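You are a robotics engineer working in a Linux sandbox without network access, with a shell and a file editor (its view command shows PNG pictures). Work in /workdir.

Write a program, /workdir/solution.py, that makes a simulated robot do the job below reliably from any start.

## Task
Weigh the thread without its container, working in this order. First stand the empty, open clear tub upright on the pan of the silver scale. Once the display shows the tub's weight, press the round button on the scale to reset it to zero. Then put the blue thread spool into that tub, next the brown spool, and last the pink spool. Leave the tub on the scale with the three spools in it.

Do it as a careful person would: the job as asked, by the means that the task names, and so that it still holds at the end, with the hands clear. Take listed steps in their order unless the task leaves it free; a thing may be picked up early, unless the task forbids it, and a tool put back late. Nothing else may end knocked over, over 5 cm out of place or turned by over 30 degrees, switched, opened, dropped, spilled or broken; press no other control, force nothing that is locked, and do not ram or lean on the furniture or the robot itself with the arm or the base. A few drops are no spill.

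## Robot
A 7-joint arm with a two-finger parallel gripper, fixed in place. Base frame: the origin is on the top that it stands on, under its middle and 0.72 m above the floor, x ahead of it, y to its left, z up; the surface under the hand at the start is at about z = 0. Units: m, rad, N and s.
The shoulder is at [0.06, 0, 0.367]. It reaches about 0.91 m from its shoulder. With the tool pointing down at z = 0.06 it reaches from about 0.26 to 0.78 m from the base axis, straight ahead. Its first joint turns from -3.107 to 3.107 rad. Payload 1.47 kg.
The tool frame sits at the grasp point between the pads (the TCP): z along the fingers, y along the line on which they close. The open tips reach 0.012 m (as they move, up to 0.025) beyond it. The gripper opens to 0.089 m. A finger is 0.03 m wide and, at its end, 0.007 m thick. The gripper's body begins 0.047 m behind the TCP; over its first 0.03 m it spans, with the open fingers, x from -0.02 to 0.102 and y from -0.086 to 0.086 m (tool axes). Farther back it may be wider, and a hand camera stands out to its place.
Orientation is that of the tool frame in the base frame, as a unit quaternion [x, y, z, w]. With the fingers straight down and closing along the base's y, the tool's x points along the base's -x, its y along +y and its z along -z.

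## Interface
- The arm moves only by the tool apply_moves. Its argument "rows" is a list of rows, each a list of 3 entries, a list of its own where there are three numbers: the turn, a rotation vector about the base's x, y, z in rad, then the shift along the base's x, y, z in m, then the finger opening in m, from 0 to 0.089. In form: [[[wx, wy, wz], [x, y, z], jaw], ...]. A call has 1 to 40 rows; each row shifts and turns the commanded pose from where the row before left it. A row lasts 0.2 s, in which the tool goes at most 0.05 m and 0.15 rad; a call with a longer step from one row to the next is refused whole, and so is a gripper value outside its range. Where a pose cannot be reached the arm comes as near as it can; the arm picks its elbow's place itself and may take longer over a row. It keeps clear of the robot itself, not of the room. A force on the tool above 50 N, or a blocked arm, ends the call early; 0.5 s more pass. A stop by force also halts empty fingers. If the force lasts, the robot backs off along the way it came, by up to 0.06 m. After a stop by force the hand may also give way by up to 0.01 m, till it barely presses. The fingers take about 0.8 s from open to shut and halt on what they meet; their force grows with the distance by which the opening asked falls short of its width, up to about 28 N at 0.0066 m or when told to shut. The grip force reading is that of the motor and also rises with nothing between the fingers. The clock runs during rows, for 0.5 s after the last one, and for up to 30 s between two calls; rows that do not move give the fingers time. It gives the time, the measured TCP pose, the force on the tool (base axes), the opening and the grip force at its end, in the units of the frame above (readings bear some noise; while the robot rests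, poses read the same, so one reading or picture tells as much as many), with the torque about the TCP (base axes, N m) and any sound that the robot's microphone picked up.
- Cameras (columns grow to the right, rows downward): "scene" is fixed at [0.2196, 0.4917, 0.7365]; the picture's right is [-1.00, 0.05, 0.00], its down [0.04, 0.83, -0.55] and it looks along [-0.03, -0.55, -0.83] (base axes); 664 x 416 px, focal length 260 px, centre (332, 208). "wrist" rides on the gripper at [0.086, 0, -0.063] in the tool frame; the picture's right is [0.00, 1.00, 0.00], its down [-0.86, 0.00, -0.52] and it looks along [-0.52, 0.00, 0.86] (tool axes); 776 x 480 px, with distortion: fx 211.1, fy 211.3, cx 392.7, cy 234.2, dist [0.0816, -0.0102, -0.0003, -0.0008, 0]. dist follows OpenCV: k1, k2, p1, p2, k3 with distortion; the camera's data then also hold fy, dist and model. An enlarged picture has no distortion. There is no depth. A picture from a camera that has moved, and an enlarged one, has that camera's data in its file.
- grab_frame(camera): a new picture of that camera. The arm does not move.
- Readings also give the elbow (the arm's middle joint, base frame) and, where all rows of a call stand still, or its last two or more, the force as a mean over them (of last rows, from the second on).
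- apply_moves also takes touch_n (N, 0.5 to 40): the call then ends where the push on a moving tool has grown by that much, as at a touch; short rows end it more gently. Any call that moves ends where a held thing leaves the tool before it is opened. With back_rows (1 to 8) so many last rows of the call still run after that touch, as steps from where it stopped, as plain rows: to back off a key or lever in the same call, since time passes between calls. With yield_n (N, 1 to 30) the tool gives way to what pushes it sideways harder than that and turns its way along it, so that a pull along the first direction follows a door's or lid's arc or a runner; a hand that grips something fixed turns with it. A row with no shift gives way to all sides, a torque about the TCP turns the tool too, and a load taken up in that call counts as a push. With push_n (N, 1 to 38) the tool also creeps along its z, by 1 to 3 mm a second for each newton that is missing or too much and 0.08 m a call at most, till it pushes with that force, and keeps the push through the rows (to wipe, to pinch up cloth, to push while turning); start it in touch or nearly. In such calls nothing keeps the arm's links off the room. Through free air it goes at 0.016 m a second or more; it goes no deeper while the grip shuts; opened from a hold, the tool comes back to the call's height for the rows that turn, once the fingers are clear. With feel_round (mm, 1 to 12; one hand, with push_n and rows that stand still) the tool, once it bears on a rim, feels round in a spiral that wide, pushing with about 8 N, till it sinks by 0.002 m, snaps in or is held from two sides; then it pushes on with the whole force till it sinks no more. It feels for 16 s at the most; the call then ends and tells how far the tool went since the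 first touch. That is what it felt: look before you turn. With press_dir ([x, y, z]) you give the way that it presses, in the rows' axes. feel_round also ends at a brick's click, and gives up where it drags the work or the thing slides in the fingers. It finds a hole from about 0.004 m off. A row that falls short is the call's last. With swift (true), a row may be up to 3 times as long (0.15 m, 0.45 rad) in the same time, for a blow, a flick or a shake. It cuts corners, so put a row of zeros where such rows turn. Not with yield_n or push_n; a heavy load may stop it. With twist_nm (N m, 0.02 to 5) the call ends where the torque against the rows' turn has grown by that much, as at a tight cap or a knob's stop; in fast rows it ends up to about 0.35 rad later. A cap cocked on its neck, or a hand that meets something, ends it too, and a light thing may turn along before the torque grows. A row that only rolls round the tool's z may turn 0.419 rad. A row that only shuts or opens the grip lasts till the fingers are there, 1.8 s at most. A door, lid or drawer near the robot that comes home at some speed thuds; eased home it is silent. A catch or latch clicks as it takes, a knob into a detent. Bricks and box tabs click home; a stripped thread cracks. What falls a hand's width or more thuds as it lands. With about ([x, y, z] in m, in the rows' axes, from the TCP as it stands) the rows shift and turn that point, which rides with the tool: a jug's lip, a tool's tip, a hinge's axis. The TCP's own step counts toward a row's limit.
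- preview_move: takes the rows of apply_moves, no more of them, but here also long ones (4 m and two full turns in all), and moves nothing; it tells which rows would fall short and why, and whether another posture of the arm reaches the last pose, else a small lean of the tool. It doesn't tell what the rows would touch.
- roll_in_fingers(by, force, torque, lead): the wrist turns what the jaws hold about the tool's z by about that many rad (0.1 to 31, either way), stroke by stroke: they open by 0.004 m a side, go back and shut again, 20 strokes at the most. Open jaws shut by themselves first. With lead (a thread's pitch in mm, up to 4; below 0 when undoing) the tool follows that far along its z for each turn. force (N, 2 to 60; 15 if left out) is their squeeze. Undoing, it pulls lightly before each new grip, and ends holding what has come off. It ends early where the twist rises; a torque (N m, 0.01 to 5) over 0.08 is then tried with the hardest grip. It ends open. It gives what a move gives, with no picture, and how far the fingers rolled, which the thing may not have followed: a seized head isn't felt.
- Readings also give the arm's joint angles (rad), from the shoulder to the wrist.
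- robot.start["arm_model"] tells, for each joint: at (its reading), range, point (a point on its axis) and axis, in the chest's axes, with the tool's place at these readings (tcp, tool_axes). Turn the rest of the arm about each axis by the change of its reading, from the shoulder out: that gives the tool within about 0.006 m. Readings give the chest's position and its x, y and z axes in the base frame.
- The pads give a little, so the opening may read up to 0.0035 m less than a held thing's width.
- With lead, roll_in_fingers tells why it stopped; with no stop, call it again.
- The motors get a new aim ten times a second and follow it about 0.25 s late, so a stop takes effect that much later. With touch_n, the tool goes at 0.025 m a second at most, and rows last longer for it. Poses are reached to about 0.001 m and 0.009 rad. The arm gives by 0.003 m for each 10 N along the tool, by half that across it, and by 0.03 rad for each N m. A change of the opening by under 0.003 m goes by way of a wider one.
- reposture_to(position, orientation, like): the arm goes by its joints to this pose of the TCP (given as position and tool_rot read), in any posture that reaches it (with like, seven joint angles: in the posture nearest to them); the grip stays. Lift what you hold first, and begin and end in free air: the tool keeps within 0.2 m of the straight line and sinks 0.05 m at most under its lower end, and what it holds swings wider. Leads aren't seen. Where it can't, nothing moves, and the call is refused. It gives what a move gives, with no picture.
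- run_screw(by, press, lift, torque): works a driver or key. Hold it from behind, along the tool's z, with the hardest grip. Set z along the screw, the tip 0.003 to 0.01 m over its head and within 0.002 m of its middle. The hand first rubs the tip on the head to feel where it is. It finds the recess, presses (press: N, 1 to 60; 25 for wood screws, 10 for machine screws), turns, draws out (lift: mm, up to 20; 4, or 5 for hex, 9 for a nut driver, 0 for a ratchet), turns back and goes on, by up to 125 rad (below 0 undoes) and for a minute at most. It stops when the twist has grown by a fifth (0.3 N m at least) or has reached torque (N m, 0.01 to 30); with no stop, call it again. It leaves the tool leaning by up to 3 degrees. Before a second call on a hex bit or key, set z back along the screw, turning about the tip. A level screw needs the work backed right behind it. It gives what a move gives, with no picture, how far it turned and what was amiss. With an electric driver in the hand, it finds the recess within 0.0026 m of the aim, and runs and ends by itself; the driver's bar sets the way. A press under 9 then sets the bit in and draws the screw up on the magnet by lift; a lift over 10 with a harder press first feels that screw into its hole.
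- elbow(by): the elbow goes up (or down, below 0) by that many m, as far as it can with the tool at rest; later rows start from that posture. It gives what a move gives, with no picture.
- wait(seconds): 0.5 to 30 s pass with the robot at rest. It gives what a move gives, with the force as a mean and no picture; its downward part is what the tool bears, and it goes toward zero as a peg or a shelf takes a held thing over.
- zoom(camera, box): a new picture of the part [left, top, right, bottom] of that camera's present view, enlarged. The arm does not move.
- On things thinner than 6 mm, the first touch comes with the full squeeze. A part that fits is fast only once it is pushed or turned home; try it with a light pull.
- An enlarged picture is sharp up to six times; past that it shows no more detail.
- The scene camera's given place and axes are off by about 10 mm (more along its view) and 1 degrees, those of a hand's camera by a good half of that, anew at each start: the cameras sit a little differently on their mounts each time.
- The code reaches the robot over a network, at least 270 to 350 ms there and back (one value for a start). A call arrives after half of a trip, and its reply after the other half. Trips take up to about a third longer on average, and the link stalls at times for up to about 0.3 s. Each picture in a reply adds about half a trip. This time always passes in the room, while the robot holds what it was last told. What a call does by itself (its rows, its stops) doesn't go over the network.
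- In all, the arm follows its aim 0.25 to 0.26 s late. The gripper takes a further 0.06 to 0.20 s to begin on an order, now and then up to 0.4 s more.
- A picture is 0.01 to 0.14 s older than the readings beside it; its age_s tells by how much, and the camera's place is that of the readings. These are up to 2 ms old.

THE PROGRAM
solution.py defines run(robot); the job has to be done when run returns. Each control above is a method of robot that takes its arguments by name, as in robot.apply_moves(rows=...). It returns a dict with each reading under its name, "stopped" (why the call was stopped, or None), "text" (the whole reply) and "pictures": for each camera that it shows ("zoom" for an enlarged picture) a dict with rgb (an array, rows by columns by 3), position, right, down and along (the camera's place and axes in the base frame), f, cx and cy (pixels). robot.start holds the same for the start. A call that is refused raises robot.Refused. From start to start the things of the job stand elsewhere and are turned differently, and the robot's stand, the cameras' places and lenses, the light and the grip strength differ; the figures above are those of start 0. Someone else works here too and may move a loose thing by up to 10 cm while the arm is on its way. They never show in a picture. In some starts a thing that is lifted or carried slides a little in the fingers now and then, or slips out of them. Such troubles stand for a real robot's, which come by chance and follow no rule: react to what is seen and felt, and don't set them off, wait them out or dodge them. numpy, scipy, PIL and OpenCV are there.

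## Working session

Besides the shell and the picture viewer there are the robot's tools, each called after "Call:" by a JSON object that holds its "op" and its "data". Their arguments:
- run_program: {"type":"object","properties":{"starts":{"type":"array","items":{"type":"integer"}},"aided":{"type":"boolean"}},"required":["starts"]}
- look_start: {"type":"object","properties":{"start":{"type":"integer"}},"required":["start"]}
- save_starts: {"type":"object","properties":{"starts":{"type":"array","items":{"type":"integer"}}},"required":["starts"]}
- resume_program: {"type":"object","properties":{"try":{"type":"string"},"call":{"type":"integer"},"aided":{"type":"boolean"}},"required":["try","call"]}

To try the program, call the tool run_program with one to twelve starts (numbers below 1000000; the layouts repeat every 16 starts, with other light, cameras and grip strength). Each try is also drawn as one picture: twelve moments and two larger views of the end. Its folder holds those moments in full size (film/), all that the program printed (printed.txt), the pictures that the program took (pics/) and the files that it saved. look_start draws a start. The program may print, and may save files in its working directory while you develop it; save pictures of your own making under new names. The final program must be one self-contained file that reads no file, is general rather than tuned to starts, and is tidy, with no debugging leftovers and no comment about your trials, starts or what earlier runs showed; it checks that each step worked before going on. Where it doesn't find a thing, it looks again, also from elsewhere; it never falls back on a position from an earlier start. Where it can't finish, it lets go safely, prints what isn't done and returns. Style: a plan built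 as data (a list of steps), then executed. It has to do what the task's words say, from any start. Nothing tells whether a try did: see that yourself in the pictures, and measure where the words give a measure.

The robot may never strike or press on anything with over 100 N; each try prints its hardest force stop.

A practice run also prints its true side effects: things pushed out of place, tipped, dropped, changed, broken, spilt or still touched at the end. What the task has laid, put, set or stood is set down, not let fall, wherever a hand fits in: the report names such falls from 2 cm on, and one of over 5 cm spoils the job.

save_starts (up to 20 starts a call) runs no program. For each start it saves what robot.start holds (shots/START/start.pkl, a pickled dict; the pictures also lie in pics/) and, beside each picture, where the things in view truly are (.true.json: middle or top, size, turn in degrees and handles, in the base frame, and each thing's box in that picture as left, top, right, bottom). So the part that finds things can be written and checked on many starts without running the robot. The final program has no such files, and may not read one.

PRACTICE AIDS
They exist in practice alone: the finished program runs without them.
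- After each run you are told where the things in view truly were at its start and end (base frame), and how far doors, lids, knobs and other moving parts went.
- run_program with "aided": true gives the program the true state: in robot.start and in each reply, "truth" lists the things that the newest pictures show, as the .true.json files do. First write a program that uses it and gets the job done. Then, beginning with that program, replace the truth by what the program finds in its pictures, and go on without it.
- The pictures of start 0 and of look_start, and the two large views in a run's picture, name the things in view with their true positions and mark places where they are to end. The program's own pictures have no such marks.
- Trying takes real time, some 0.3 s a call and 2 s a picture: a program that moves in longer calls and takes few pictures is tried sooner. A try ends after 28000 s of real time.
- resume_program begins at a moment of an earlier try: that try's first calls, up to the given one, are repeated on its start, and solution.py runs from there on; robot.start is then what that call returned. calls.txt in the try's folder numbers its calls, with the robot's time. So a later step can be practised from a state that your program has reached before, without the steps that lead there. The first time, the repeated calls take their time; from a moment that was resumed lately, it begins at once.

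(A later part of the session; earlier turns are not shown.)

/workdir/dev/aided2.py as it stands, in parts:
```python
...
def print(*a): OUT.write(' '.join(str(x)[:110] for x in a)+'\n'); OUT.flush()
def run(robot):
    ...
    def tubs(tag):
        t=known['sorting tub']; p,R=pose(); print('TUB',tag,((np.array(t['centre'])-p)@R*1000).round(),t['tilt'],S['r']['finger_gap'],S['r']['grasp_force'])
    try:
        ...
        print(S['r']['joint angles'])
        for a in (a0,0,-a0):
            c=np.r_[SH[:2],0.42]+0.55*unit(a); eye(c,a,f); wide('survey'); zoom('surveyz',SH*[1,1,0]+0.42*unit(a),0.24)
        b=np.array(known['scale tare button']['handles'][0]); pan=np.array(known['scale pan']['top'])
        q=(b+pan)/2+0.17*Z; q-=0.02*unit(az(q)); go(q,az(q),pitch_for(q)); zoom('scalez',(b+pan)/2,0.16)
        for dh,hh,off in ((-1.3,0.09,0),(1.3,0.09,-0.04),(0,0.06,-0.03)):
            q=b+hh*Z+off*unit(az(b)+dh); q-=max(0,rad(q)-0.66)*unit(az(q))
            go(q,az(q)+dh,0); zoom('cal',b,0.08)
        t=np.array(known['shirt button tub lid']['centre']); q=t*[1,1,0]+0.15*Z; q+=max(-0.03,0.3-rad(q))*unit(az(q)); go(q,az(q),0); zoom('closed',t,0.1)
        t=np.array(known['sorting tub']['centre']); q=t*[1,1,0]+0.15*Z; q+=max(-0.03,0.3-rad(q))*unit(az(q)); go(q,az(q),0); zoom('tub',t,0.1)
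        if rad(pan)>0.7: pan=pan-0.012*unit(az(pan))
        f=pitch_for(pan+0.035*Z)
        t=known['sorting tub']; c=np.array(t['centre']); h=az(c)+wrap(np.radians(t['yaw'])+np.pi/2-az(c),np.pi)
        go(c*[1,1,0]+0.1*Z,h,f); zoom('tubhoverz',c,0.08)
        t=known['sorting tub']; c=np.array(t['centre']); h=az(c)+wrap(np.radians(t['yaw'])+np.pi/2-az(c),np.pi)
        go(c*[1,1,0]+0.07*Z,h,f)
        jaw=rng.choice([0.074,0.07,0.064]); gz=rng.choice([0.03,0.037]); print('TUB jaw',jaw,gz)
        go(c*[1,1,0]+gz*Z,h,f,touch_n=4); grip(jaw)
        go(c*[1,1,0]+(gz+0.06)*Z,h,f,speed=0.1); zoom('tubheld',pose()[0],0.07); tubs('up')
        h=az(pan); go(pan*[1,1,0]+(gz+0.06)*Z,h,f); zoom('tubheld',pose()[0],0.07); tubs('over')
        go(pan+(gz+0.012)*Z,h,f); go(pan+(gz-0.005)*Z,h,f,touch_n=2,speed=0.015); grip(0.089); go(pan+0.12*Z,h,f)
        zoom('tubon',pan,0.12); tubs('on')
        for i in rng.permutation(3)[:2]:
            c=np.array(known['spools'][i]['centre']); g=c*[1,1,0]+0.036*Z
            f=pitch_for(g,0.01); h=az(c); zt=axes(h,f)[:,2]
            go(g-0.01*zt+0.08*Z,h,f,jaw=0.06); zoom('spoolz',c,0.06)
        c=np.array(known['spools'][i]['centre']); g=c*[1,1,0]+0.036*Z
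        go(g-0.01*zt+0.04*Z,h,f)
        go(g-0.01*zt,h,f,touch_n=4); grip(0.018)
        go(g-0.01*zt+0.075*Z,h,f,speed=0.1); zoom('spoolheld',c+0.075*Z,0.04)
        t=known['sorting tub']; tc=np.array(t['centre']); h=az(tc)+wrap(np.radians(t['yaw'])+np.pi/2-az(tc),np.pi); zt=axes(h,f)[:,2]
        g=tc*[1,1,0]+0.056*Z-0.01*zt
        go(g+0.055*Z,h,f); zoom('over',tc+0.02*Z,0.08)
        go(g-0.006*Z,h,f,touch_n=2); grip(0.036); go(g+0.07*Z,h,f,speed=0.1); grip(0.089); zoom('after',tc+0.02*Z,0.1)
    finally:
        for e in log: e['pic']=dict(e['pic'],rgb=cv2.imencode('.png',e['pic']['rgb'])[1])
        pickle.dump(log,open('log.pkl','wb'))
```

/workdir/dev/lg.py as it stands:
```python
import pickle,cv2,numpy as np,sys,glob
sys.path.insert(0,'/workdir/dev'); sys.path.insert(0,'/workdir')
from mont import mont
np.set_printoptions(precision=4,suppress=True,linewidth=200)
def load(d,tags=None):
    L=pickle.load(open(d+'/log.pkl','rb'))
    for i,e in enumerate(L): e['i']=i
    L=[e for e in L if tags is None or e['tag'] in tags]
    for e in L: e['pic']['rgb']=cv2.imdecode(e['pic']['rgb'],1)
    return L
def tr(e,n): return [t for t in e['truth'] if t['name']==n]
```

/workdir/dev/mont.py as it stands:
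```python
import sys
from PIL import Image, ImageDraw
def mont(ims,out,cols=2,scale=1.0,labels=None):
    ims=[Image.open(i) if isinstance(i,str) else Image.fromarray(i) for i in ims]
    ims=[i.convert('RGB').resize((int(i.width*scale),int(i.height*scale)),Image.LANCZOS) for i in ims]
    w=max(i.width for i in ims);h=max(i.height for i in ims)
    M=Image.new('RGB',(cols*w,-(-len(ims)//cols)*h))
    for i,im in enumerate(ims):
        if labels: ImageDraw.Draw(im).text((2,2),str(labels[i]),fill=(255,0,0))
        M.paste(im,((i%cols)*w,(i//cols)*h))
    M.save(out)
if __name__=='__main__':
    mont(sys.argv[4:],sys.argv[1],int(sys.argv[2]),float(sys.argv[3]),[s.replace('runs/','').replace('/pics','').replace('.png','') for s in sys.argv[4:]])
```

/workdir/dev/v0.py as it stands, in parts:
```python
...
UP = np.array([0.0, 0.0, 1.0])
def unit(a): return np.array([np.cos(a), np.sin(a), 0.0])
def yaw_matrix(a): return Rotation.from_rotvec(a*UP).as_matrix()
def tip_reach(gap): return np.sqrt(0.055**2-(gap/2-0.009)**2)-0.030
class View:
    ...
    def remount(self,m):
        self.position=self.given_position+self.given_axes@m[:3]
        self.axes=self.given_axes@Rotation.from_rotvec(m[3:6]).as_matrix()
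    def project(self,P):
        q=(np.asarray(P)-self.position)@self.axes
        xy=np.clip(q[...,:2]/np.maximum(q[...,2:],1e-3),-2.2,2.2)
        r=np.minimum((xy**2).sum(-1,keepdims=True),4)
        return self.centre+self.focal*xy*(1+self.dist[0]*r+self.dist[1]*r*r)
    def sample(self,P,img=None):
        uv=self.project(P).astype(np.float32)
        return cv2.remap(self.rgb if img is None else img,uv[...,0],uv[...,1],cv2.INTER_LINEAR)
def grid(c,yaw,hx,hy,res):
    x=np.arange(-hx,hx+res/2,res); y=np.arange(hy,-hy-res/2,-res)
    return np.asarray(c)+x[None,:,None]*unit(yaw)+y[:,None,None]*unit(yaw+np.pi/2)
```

View /workdir/pics/a.png

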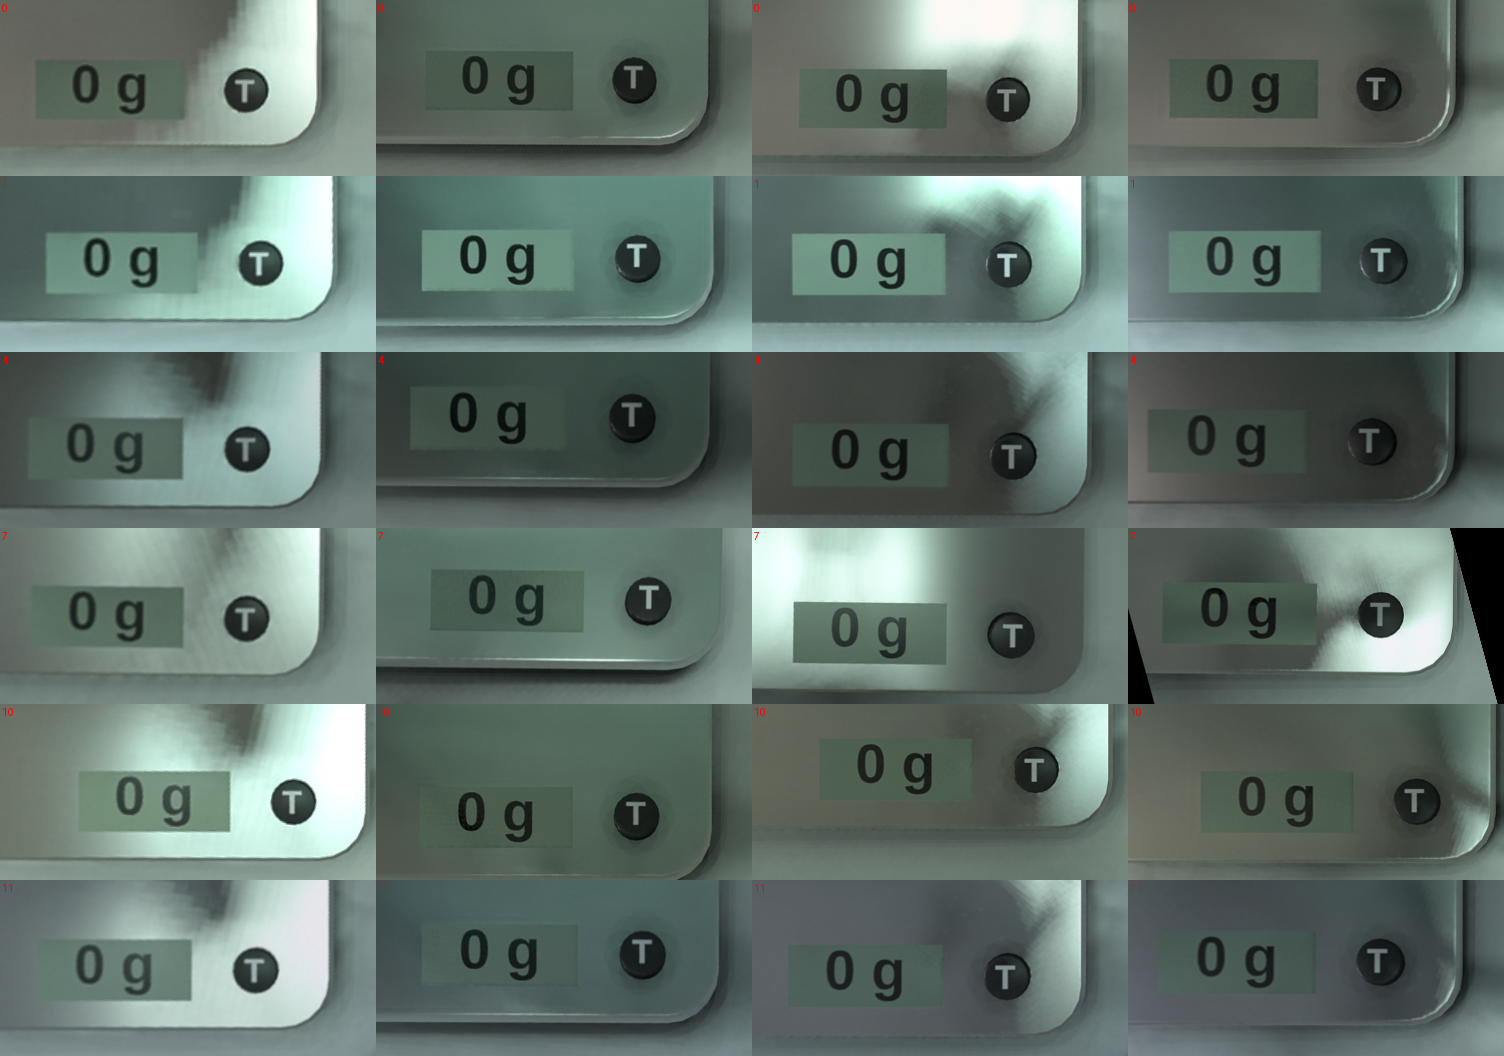

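```bash
cd /workdir; cat >> dev/v0.py <<'EOF'
def find_button(view, near, yaw, span=0.03):
    res=0.0003
    x,y=np.moveaxis(grid([0,0,0],0,0.0105,0.0105,res)[...,:2],-1,0)
    letter=((abs(x)<0.001)&(abs(y)<0.0047))|((abs(x)<0.004)&(abs(y-0.0038)<0.0009))
    pattern=cv2.GaussianBlur((letter+0.6*(np.hypot(x,y)>0.009)).astype(np.float32),(0,0),1.2)
    points=grid(near,yaw,span,span,res)
    grey=view.sample(points).astype(np.float32).mean(-1)
    _,score,_,(col,row)=cv2.minMaxLoc(cv2.matchTemplate(np.log(grey+10),pattern,cv2.TM_CCOEFF_NORMED))
    win=np.s_[row:row+len(x),col:col+len(x)]
    face=np.hypot(x,y)<0.0072
    g=cv2.morphologyEx(grey,cv2.MORPH_TOPHAT,np.ones((13,13)))[win]
    w=face*np.clip(g/np.percentile(g[face],92)-0.3,0,0.4)
    return np.average(points[win].reshape(-1,3),0,w.ravel()),score
def glyphs(view,button,yaw):
    points=grid(button-0.055*unit(yaw)-0.003*UP,yaw,0.027,0.0105,0.0003)
    grey=cv2.GaussianBlur(view.sample(points)[...,1].astype(np.float32),(0,0),0.8)
    ratio=grey/cv2.morphologyEx(grey+1,cv2.MORPH_CLOSE,np.ones((17,17)))
    ink=ratio<(1+np.percentile(ratio,3))/2
    lab,n=ndimage.label(ink)
    out=[lab==i for i in range(1,n+1) if (lab==i).sum()>200]
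    out.sort(key=lambda m:np.nonzero(m)[1].mean())
    return [points[m].mean(0) for m in out]
def calibrate(views,seen):
    pix=[v.project(s) for v,s in zip(views,seen)]
    first=np.mean(seen,0)
    def miss(x):
        P=first+np.c_[x[6:].reshape(-1,2),np.zeros(len(first))]; out=[x[:3]/0.005,x[3:6]/0.01]
        for v,u in zip(views,pix):
            v.remount(x[:6]); out.append(((v.project(P)-u)/v.focal/0.0015).ravel())
        return np.concatenate(out)
    r=least_squares(miss,np.zeros(6+2*len(first)),x_scale=0.01)
    miss(r.x)
    return r.x[:6],first+np.c_[r.x[6:].reshape(-1,2),np.zeros(len(first))],np.sqrt(np.mean(r.fun[6:]**2))
EOF
python3 -c "
import sys; sys.path.insert(0,'dev')
from lg import *; from v0 import *
M={}
for s in range(12):
  L=load(f'runs/004_start{s}',['cal','scalez']); V=[];S=[];sc=[]
  for e in L:
    yaw=np.radians(tr(e,'scale pan')[0]['yaw']); b0=np.array(tr(e,'scale tare button')[0]['handles'][0])
    v=View(e['pic'],e['pose'],e['gap'],np.zeros(6)); b,score=find_button(v,b0,yaw); V.append(v); S.append([b]+glyphs(v,b,yaw)); sc.append(score)
  m,P,rms=calibrate(V,S); M[s]=m
  print(s,np.round(sc,2),(m*1000).round(1),round(rms,2),((P-b0)@yaw_matrix(yaw)*1000)[:,:2].round(1).ravel())
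pickle.dump(M,open('dev/mounts.pkl','wb'))
for e in load('runs/004_start3')[5:15]: p,R=e['pose']; print(((e['pic']['position']-p)@R*1000).round(1),e['pic']['along']@R)
"
```

```text
0 [0.88 0.83 0.87 0.77] [-0.2 -1.2 -3.9  9.7  2.5 -7.4] 0.15 [ -0.8   1.2 -65.1   1.8 -46.3  -1.8]
1 [0.91 0.8  0.82 0.62] [ 0.2 -2.2  3.2 -4.4  3.7  1.2] 0.17 [ -0.8   2.1 -65.    2.9 -46.2  -0.5]
2 [0.85 0.85 0.84 0.75] [ 0.9 -1.7 -4.9  4.3  1.   0.4] 0.27 [  0.4   0.5 -63.5   1.7 -44.9  -2.1]
3 [0.88 0.83 0.84 0.73] [-6.2 -1.   0.5 -3.9 -4.9 -3.4] 0.17 [ -1.    1.5 -65.1   2.4 -46.4  -1.2]
4 [0.9  0.78 0.79 0.56] [-2.8 -5.   3.6  7.8 -2.4 -8.1] 0.18 [ -0.    1.7 -64.5   2.5 -45.6  -0.9]
5 [0.88 0.84 0.87 0.77] [-2.3 -1.7  3.6 -2.7 -1.5  0.5] 0.25 [ -1.8   1.  -66.4   1.9 -47.5  -1.6]
6 [0.91 0.79 0.76 0.59] [-3.4  0.2  8.9  4.2 -4.3 -2.2] 0.46 [ -1.7   0.8 -66.3   1.  -47.3  -1.5]
7 [0.91 0.76 0.81 0.86] [ 3.6 -3.9 -0.1  9.3  4.2 -7.4] 0.25 [  1.4   0.5 -63.4   1.5 -44.5  -2.3]
8 [0.86 0.81 0.83 0.72] [-10.1  -1.   -3.6   3.6  -8.7  -3.5] 0.18 [ -0.2   0.1 -64.3   1.  -45.6  -2.6]
9 [0.87 0.83 0.86 0.75] [ 2.5 -5.8 -6.1  3.2  5.8  2.4] 0.24 [ -0.5   0.7 -65.    1.6 -46.2  -2. ]
10 [0.9  0.83 0.84 0.79] [-0.9  8.4  9.3 -3.1  0.1  0.2] 0.18 [  0.2   1.8 -64.2   2.8 -45.4  -0.7]
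11 [0.9  0.81 0.83 0.72] [  2.9  -4.5   3.1   1.1 -11.4  -2.8] 0.32 [  0.1   0.7 -64.6   1.8 -45.7  -1.7]
[ 85.9  -0.3 -63.5] [-0.5172 -0.001   0.8558]
[ 85.6  -0.8 -63.4] [-0.5163  0.0007  0.8564]
[ 85.2   0.4 -63.4] [-0.5171 -0.0008  0.856 ]
[ 86.5  -0.8 -63.4] [-0.5162 -0.0007  0.8564]
[ 85.5  -0.4 -63.3] [-0.5171  0.      0.8559]
[ 85.6  -0.6 -63.2] [-0.5179  0.0002  0.8555]
[ 85.6   0.9 -63.2] [-0.5174 -0.0003  0.8557]
[ 86.3   1.  -63.1] [-0.5172 -0.0008  0.8558]
[ 86.2   0.9 -63.1] [-0.5177 -0.0012  0.8555]
[ 85.4  -1.  -62.7] [-0.5176  0.0005  0.8557]
```

```bash
cd /workdir; cat > dev/t1.py <<'EOF'
import sys; sys.path.insert(0,'dev')
from lg import *; from v0 import *
CAM=np.array([0.086,0,-0.0632]); a=np.arcsin(0.5172)
CR=np.array([[0,1,0],[-np.cos(a),0,-np.sin(a)],[-np.sin(a),0,np.cos(a)]]).T
for s in range(12):
  L=load(f'runs/004_start{s}'); res=[]
  for mode in (0,1):
    V=[];S=[];O=[]
    for e in L:
      if e['tag'].startswith('surv'): continue
      pic=dict(e['pic'])
      if mode: p,R=e['pose']; A=R@CR; pic.update(position=p+R@CAM,right=A[:,0],down=A[:,1],along=A[:,2])
      yaw=np.radians(tr(e,'scale pan')[0]['yaw']); b0=np.array(tr(e,'scale tare button')[0]['handles'][0])
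      v=View(pic,e['pose'],e['gap'],np.zeros(6))
      if e['tag'] in ('cal','scalez'):
        b,score=find_button(v,b0,yaw); V.append(v); S.append([b]+glyphs(v,b,yaw))
      else: O.append(v)
    m,P,rms=calibrate(V,S); err=[]
    for v in O:
      v.remount(m); u=v.project(b0)
      if 30<u[0]<740 and 30<u[1]<450:
        b,score=find_button(v,b0,yaw)
        if score>0.6: err.append(np.linalg.norm(b-P[0])*1000)
    res.append(f'{rms:.2f} {np.round(err,1)}')
  print(s,*res,sep=' | ')
EOF
python3 dev/t1.py
```

```text
0 | 0.15 [0.6 0.6 0.7] | 0.52 [0.8 0.5 0.3]
1 | 0.17 [0.7] | 0.23 [0.6]
2 | 0.27 [0.2 0.4] | 0.32 [1.1 1.3]
3 | 0.17 [0.  0.1] | 0.24 [0.6 0.5]
4 | 0.18 [0.2 0.2] | 0.30 [0.6 1. ]Traceback (most recent call last):
  File "/workdir/dev/t1.py", line 13, in <module>
    yaw=np.radians(tr(e,'scale pan')[0]['yaw']); b0=np.array(tr(e,'scale tare button')[0]['handles'][0])
                                                             ~~~~~~~~~~~~~~~~~~~~~~~~~^^^
IndexError: list index out of range
```

```bash
cd /workdir; cat > dev/t2.py <<'EOF'
import sys; sys.path.insert(0,'dev')
from lg import *; from v0 import *
M=pickle.load(open('dev/mounts.pkl','rb'))
A=np.arange(0.024,0.048,0.0001); Zs=np.arange(0.046,-0.004,-0.0002)
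def maps(v,c,yaw,Zs=Zs):
    out=[]
    g=np.log(v.rgb.astype(np.float32).mean(-1)+10)
    for k in range(4):
        n=unit(yaw+k*np.pi/2); t=unit(yaw+k*np.pi/2+np.pi/2); ex=0.015*(k%2)
        acc=0
        for u in np.linspace(-1,1,15)*(0.016+0.015-ex):
            acc=acc+v.sample(c+(A+ex)[None,:,None]*n+Zs[:,None,None]*UP+u*t,g)/15
        out.append(ndimage.gaussian_filter1d(acc,2,axis=1,order=1))
    return np.array(out)
ims=[]
for name,tags in (('sorting tub',['tub','tubhoverz']),('shirt button tub lid',['closed'])):
  S=0;U=0
  for s in range(12):
    for e in load(f'runs/004_start{s}',tags):
        t=tr(e,name)[0]; v=View(e['pic'],e['pose'],e['gap'],M[s]); c=np.array(t['centre'][:2]+[0]); yaw=np.radians(t['yaw'])
        m=maps(v,c,yaw); m=m/np.sqrt((m**2).mean(axis=(1,2),keepdims=True)+1e-12)
        S=S+np.tanh(m/2).sum(0); U=U+np.abs(np.tanh(m/2)).sum(0)
  ims+=[(128+127*S/abs(S).max()).astype(np.uint8),(255*U/U.max()).astype(np.uint8)]
out=[]
for im in ims:
    im=cv2.cvtColor(cv2.resize(im,(360,750)),cv2.COLOR_GRAY2RGB)
    for a in (25,30,35,40,45): x=(a-24)*15; im[::6,x]=(255,0,0); cv2.putText(im,str(a),(x,12),0,0.4,(255,255,0))
    for z in (0,10,20,30,40): y=(46-z)*15; im[y,::6]=(255,0,0); cv2.putText(im,str(z),(0,y),0,0.4,(255,255,0))
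    out.append(im)
mont(out,'pics/a.png',4)
ims=[]
for s in (0,2,3,4,6,7):
    L=load(f'runs/004_start{s}',['spoolz','spoolheld','over','after'])
    ims+=[e['pic']['rgb'][:,100:676] for e in L]
mont(ims,'pics/b.png',10,0.27)
EOF
python3 dev/t2.py
```

```text
(no output)
```

View /workdir/pics/a.png

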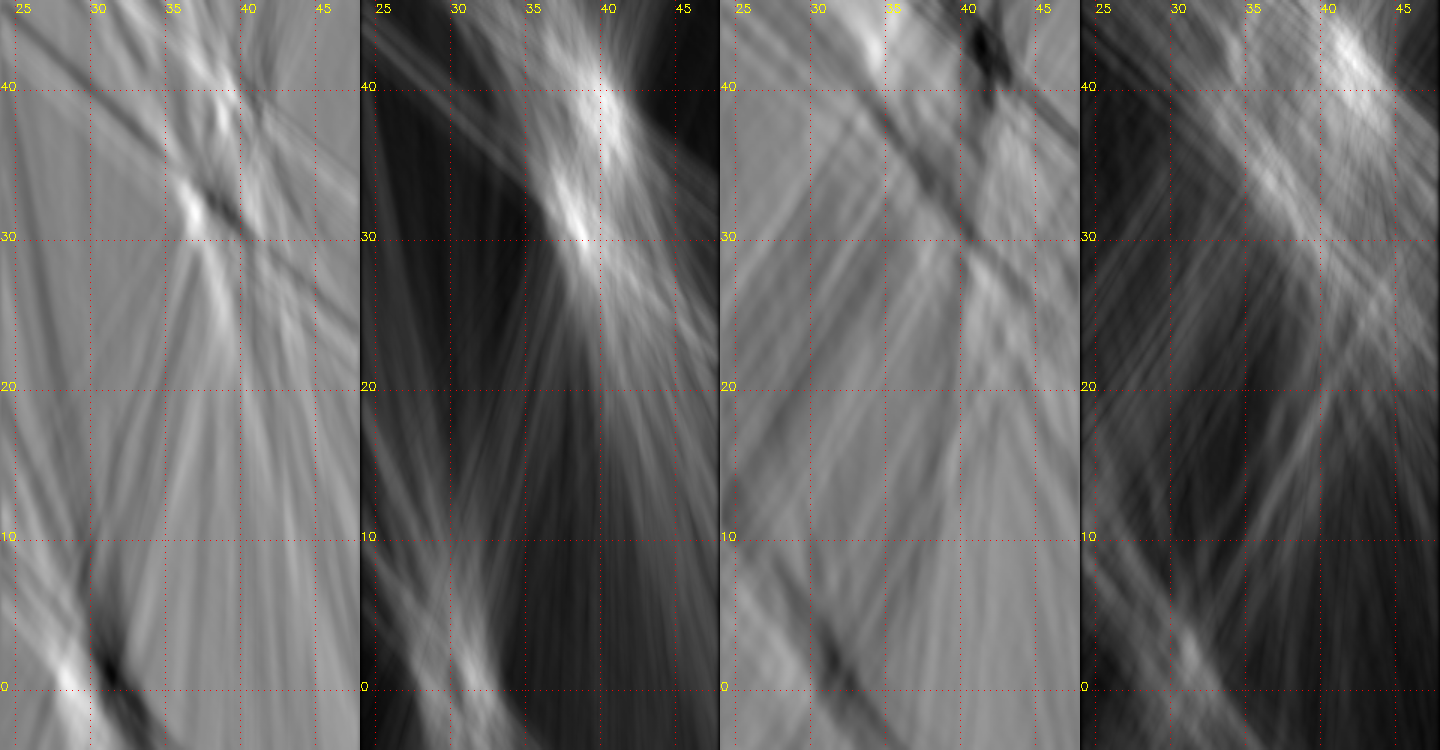

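View /workdir/pics/b.png

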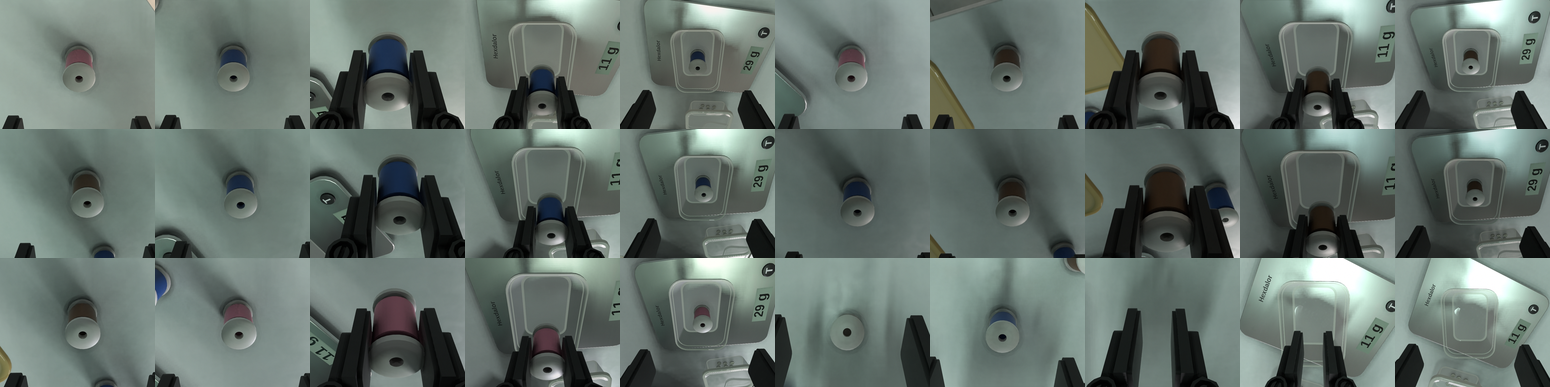

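```bash
cd /workdir; cat > dev/t3.py <<'EOF'
import sys; sys.path.insert(0,'dev')
from lg import *; from v0 import *
M=pickle.load(open('dev/mounts.pkl','rb'))
D={0:[],1:[],2:[],'w':[]}
for s in range(12):
    for e in load(f'runs/004_start{s}',['survey','spoolz','scalez','spoolheld']):
        v=View(e['pic'],e['pose'],e['gap'],M[s]); sp=tr(e,'thread spool')
        w=np.median(v.rgb[:300].reshape(-1,3),0); D['w'].append([np.log(w[0]/w[1]),np.log(w[2]/w[1]),w[1]/100,0,0])
        if len(sp)<3: continue
        for i,t in enumerate(sp):
            c=np.array(t['centre']); d=v.position-c
            if np.hypot(*d[:2])<0.45*d[2]: continue
            n=d*[1,1,0]/np.hypot(*d[:2]); P=c+0.012*n-0.004*UP; u=v.project(P)
            if not(5<u[0]<770 and 5<u[1]<280): continue
            col=v.sample(P[None,None])[0,0].astype(float)+8
            if col.max()<40: continue
            a,b=np.log(col[0]/col[1]),np.log(col[2]/col[1])
            D[i].append([a,b,col.max()/w[1],a-D['w'][-1][0],b-D['w'][-1][1]])
for k,v in D.items(): print(k,len(v)); print(np.percentile(v,[0,5,50,95,100],axis=0).round(2).T)
ims=[]
for s in (0,2,6):
    e=load(f'runs/004_start{s}',['spoolheld'])[0]; v=View(e['pic'],e['pose'],e['gap'],M[s])
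    t=max(tr(e,'thread spool'),key=lambda t:t['centre'][2]); c=np.array(t['centre']); im=v.rgb.copy()
    for r,z in ((0.014,0.0215),(0.0035,0.0215),(0.014,-0.0215),(0.0125,-0.0175)):
        for u in v.project([c+r*unit(a)+z*UP for a in np.arange(0,6.28,0.2)]): cv2.circle(im,tuple(np.round(u).astype(int)),1,(255,255,0),-1)
    p,R=e['pose']; g=e['gap']/2; tip=tip_reach(e['gap'])
    for u in v.project([p+R@[x,sg*y,z] for x in (-.015,.015) for sg in (-1,1) for y,z in ((g,tip),(g+.007,tip),(g+.007,tip-.02),(g+.015,tip-.02),(g+.015,tip-.04),(g,tip-.04))]): cv2.circle(im,tuple(np.round(u).astype(int)),2,(255,0,0),-1)
    ims.append((255*(im[:,130:650]/255)**0.6).astype(np.uint8))
mont(ims,'pics/a.png',3)
EOF
python3 dev/t3.py
```

```text
0 31
[[-0.52 -0.5  -0.42 -0.33 -0.3 ]
 [ 0.28  0.35  0.44  0.53  0.57]
 [ 0.46  0.5   0.59  0.77  0.93]
 [-0.47 -0.42 -0.32 -0.19 -0.18]
 [ 0.37  0.38  0.48  0.55  0.57]]
1 21
[[ 0.11  0.12  0.22  0.28  0.29]
 [-0.32 -0.32 -0.26 -0.17 -0.17]
 [ 0.38  0.39  0.5   0.65  0.66]
 [ 0.24  0.25  0.29  0.36  0.36]
 [-0.27 -0.26 -0.21 -0.14 -0.12]]
2 19
[[0.19 0.23 0.32 0.38 0.42]
 [0.04 0.04 0.12 0.15 0.15]
 [0.59 0.62 0.67 0.87 0.92]
 [0.23 0.33 0.44 0.5  0.52]
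 [0.07 0.11 0.14 0.18 0.19]]
w 84
[[-0.2  -0.17 -0.11  0.    0.03]
 [-0.12 -0.09 -0.04  0.02  0.04]
 [ 1.    1.1   1.4   1.76  1.83]
 [ 0.    0.    0.    0.    0.  ]
 [ 0.    0.    0.    0.    0.  ]]
```

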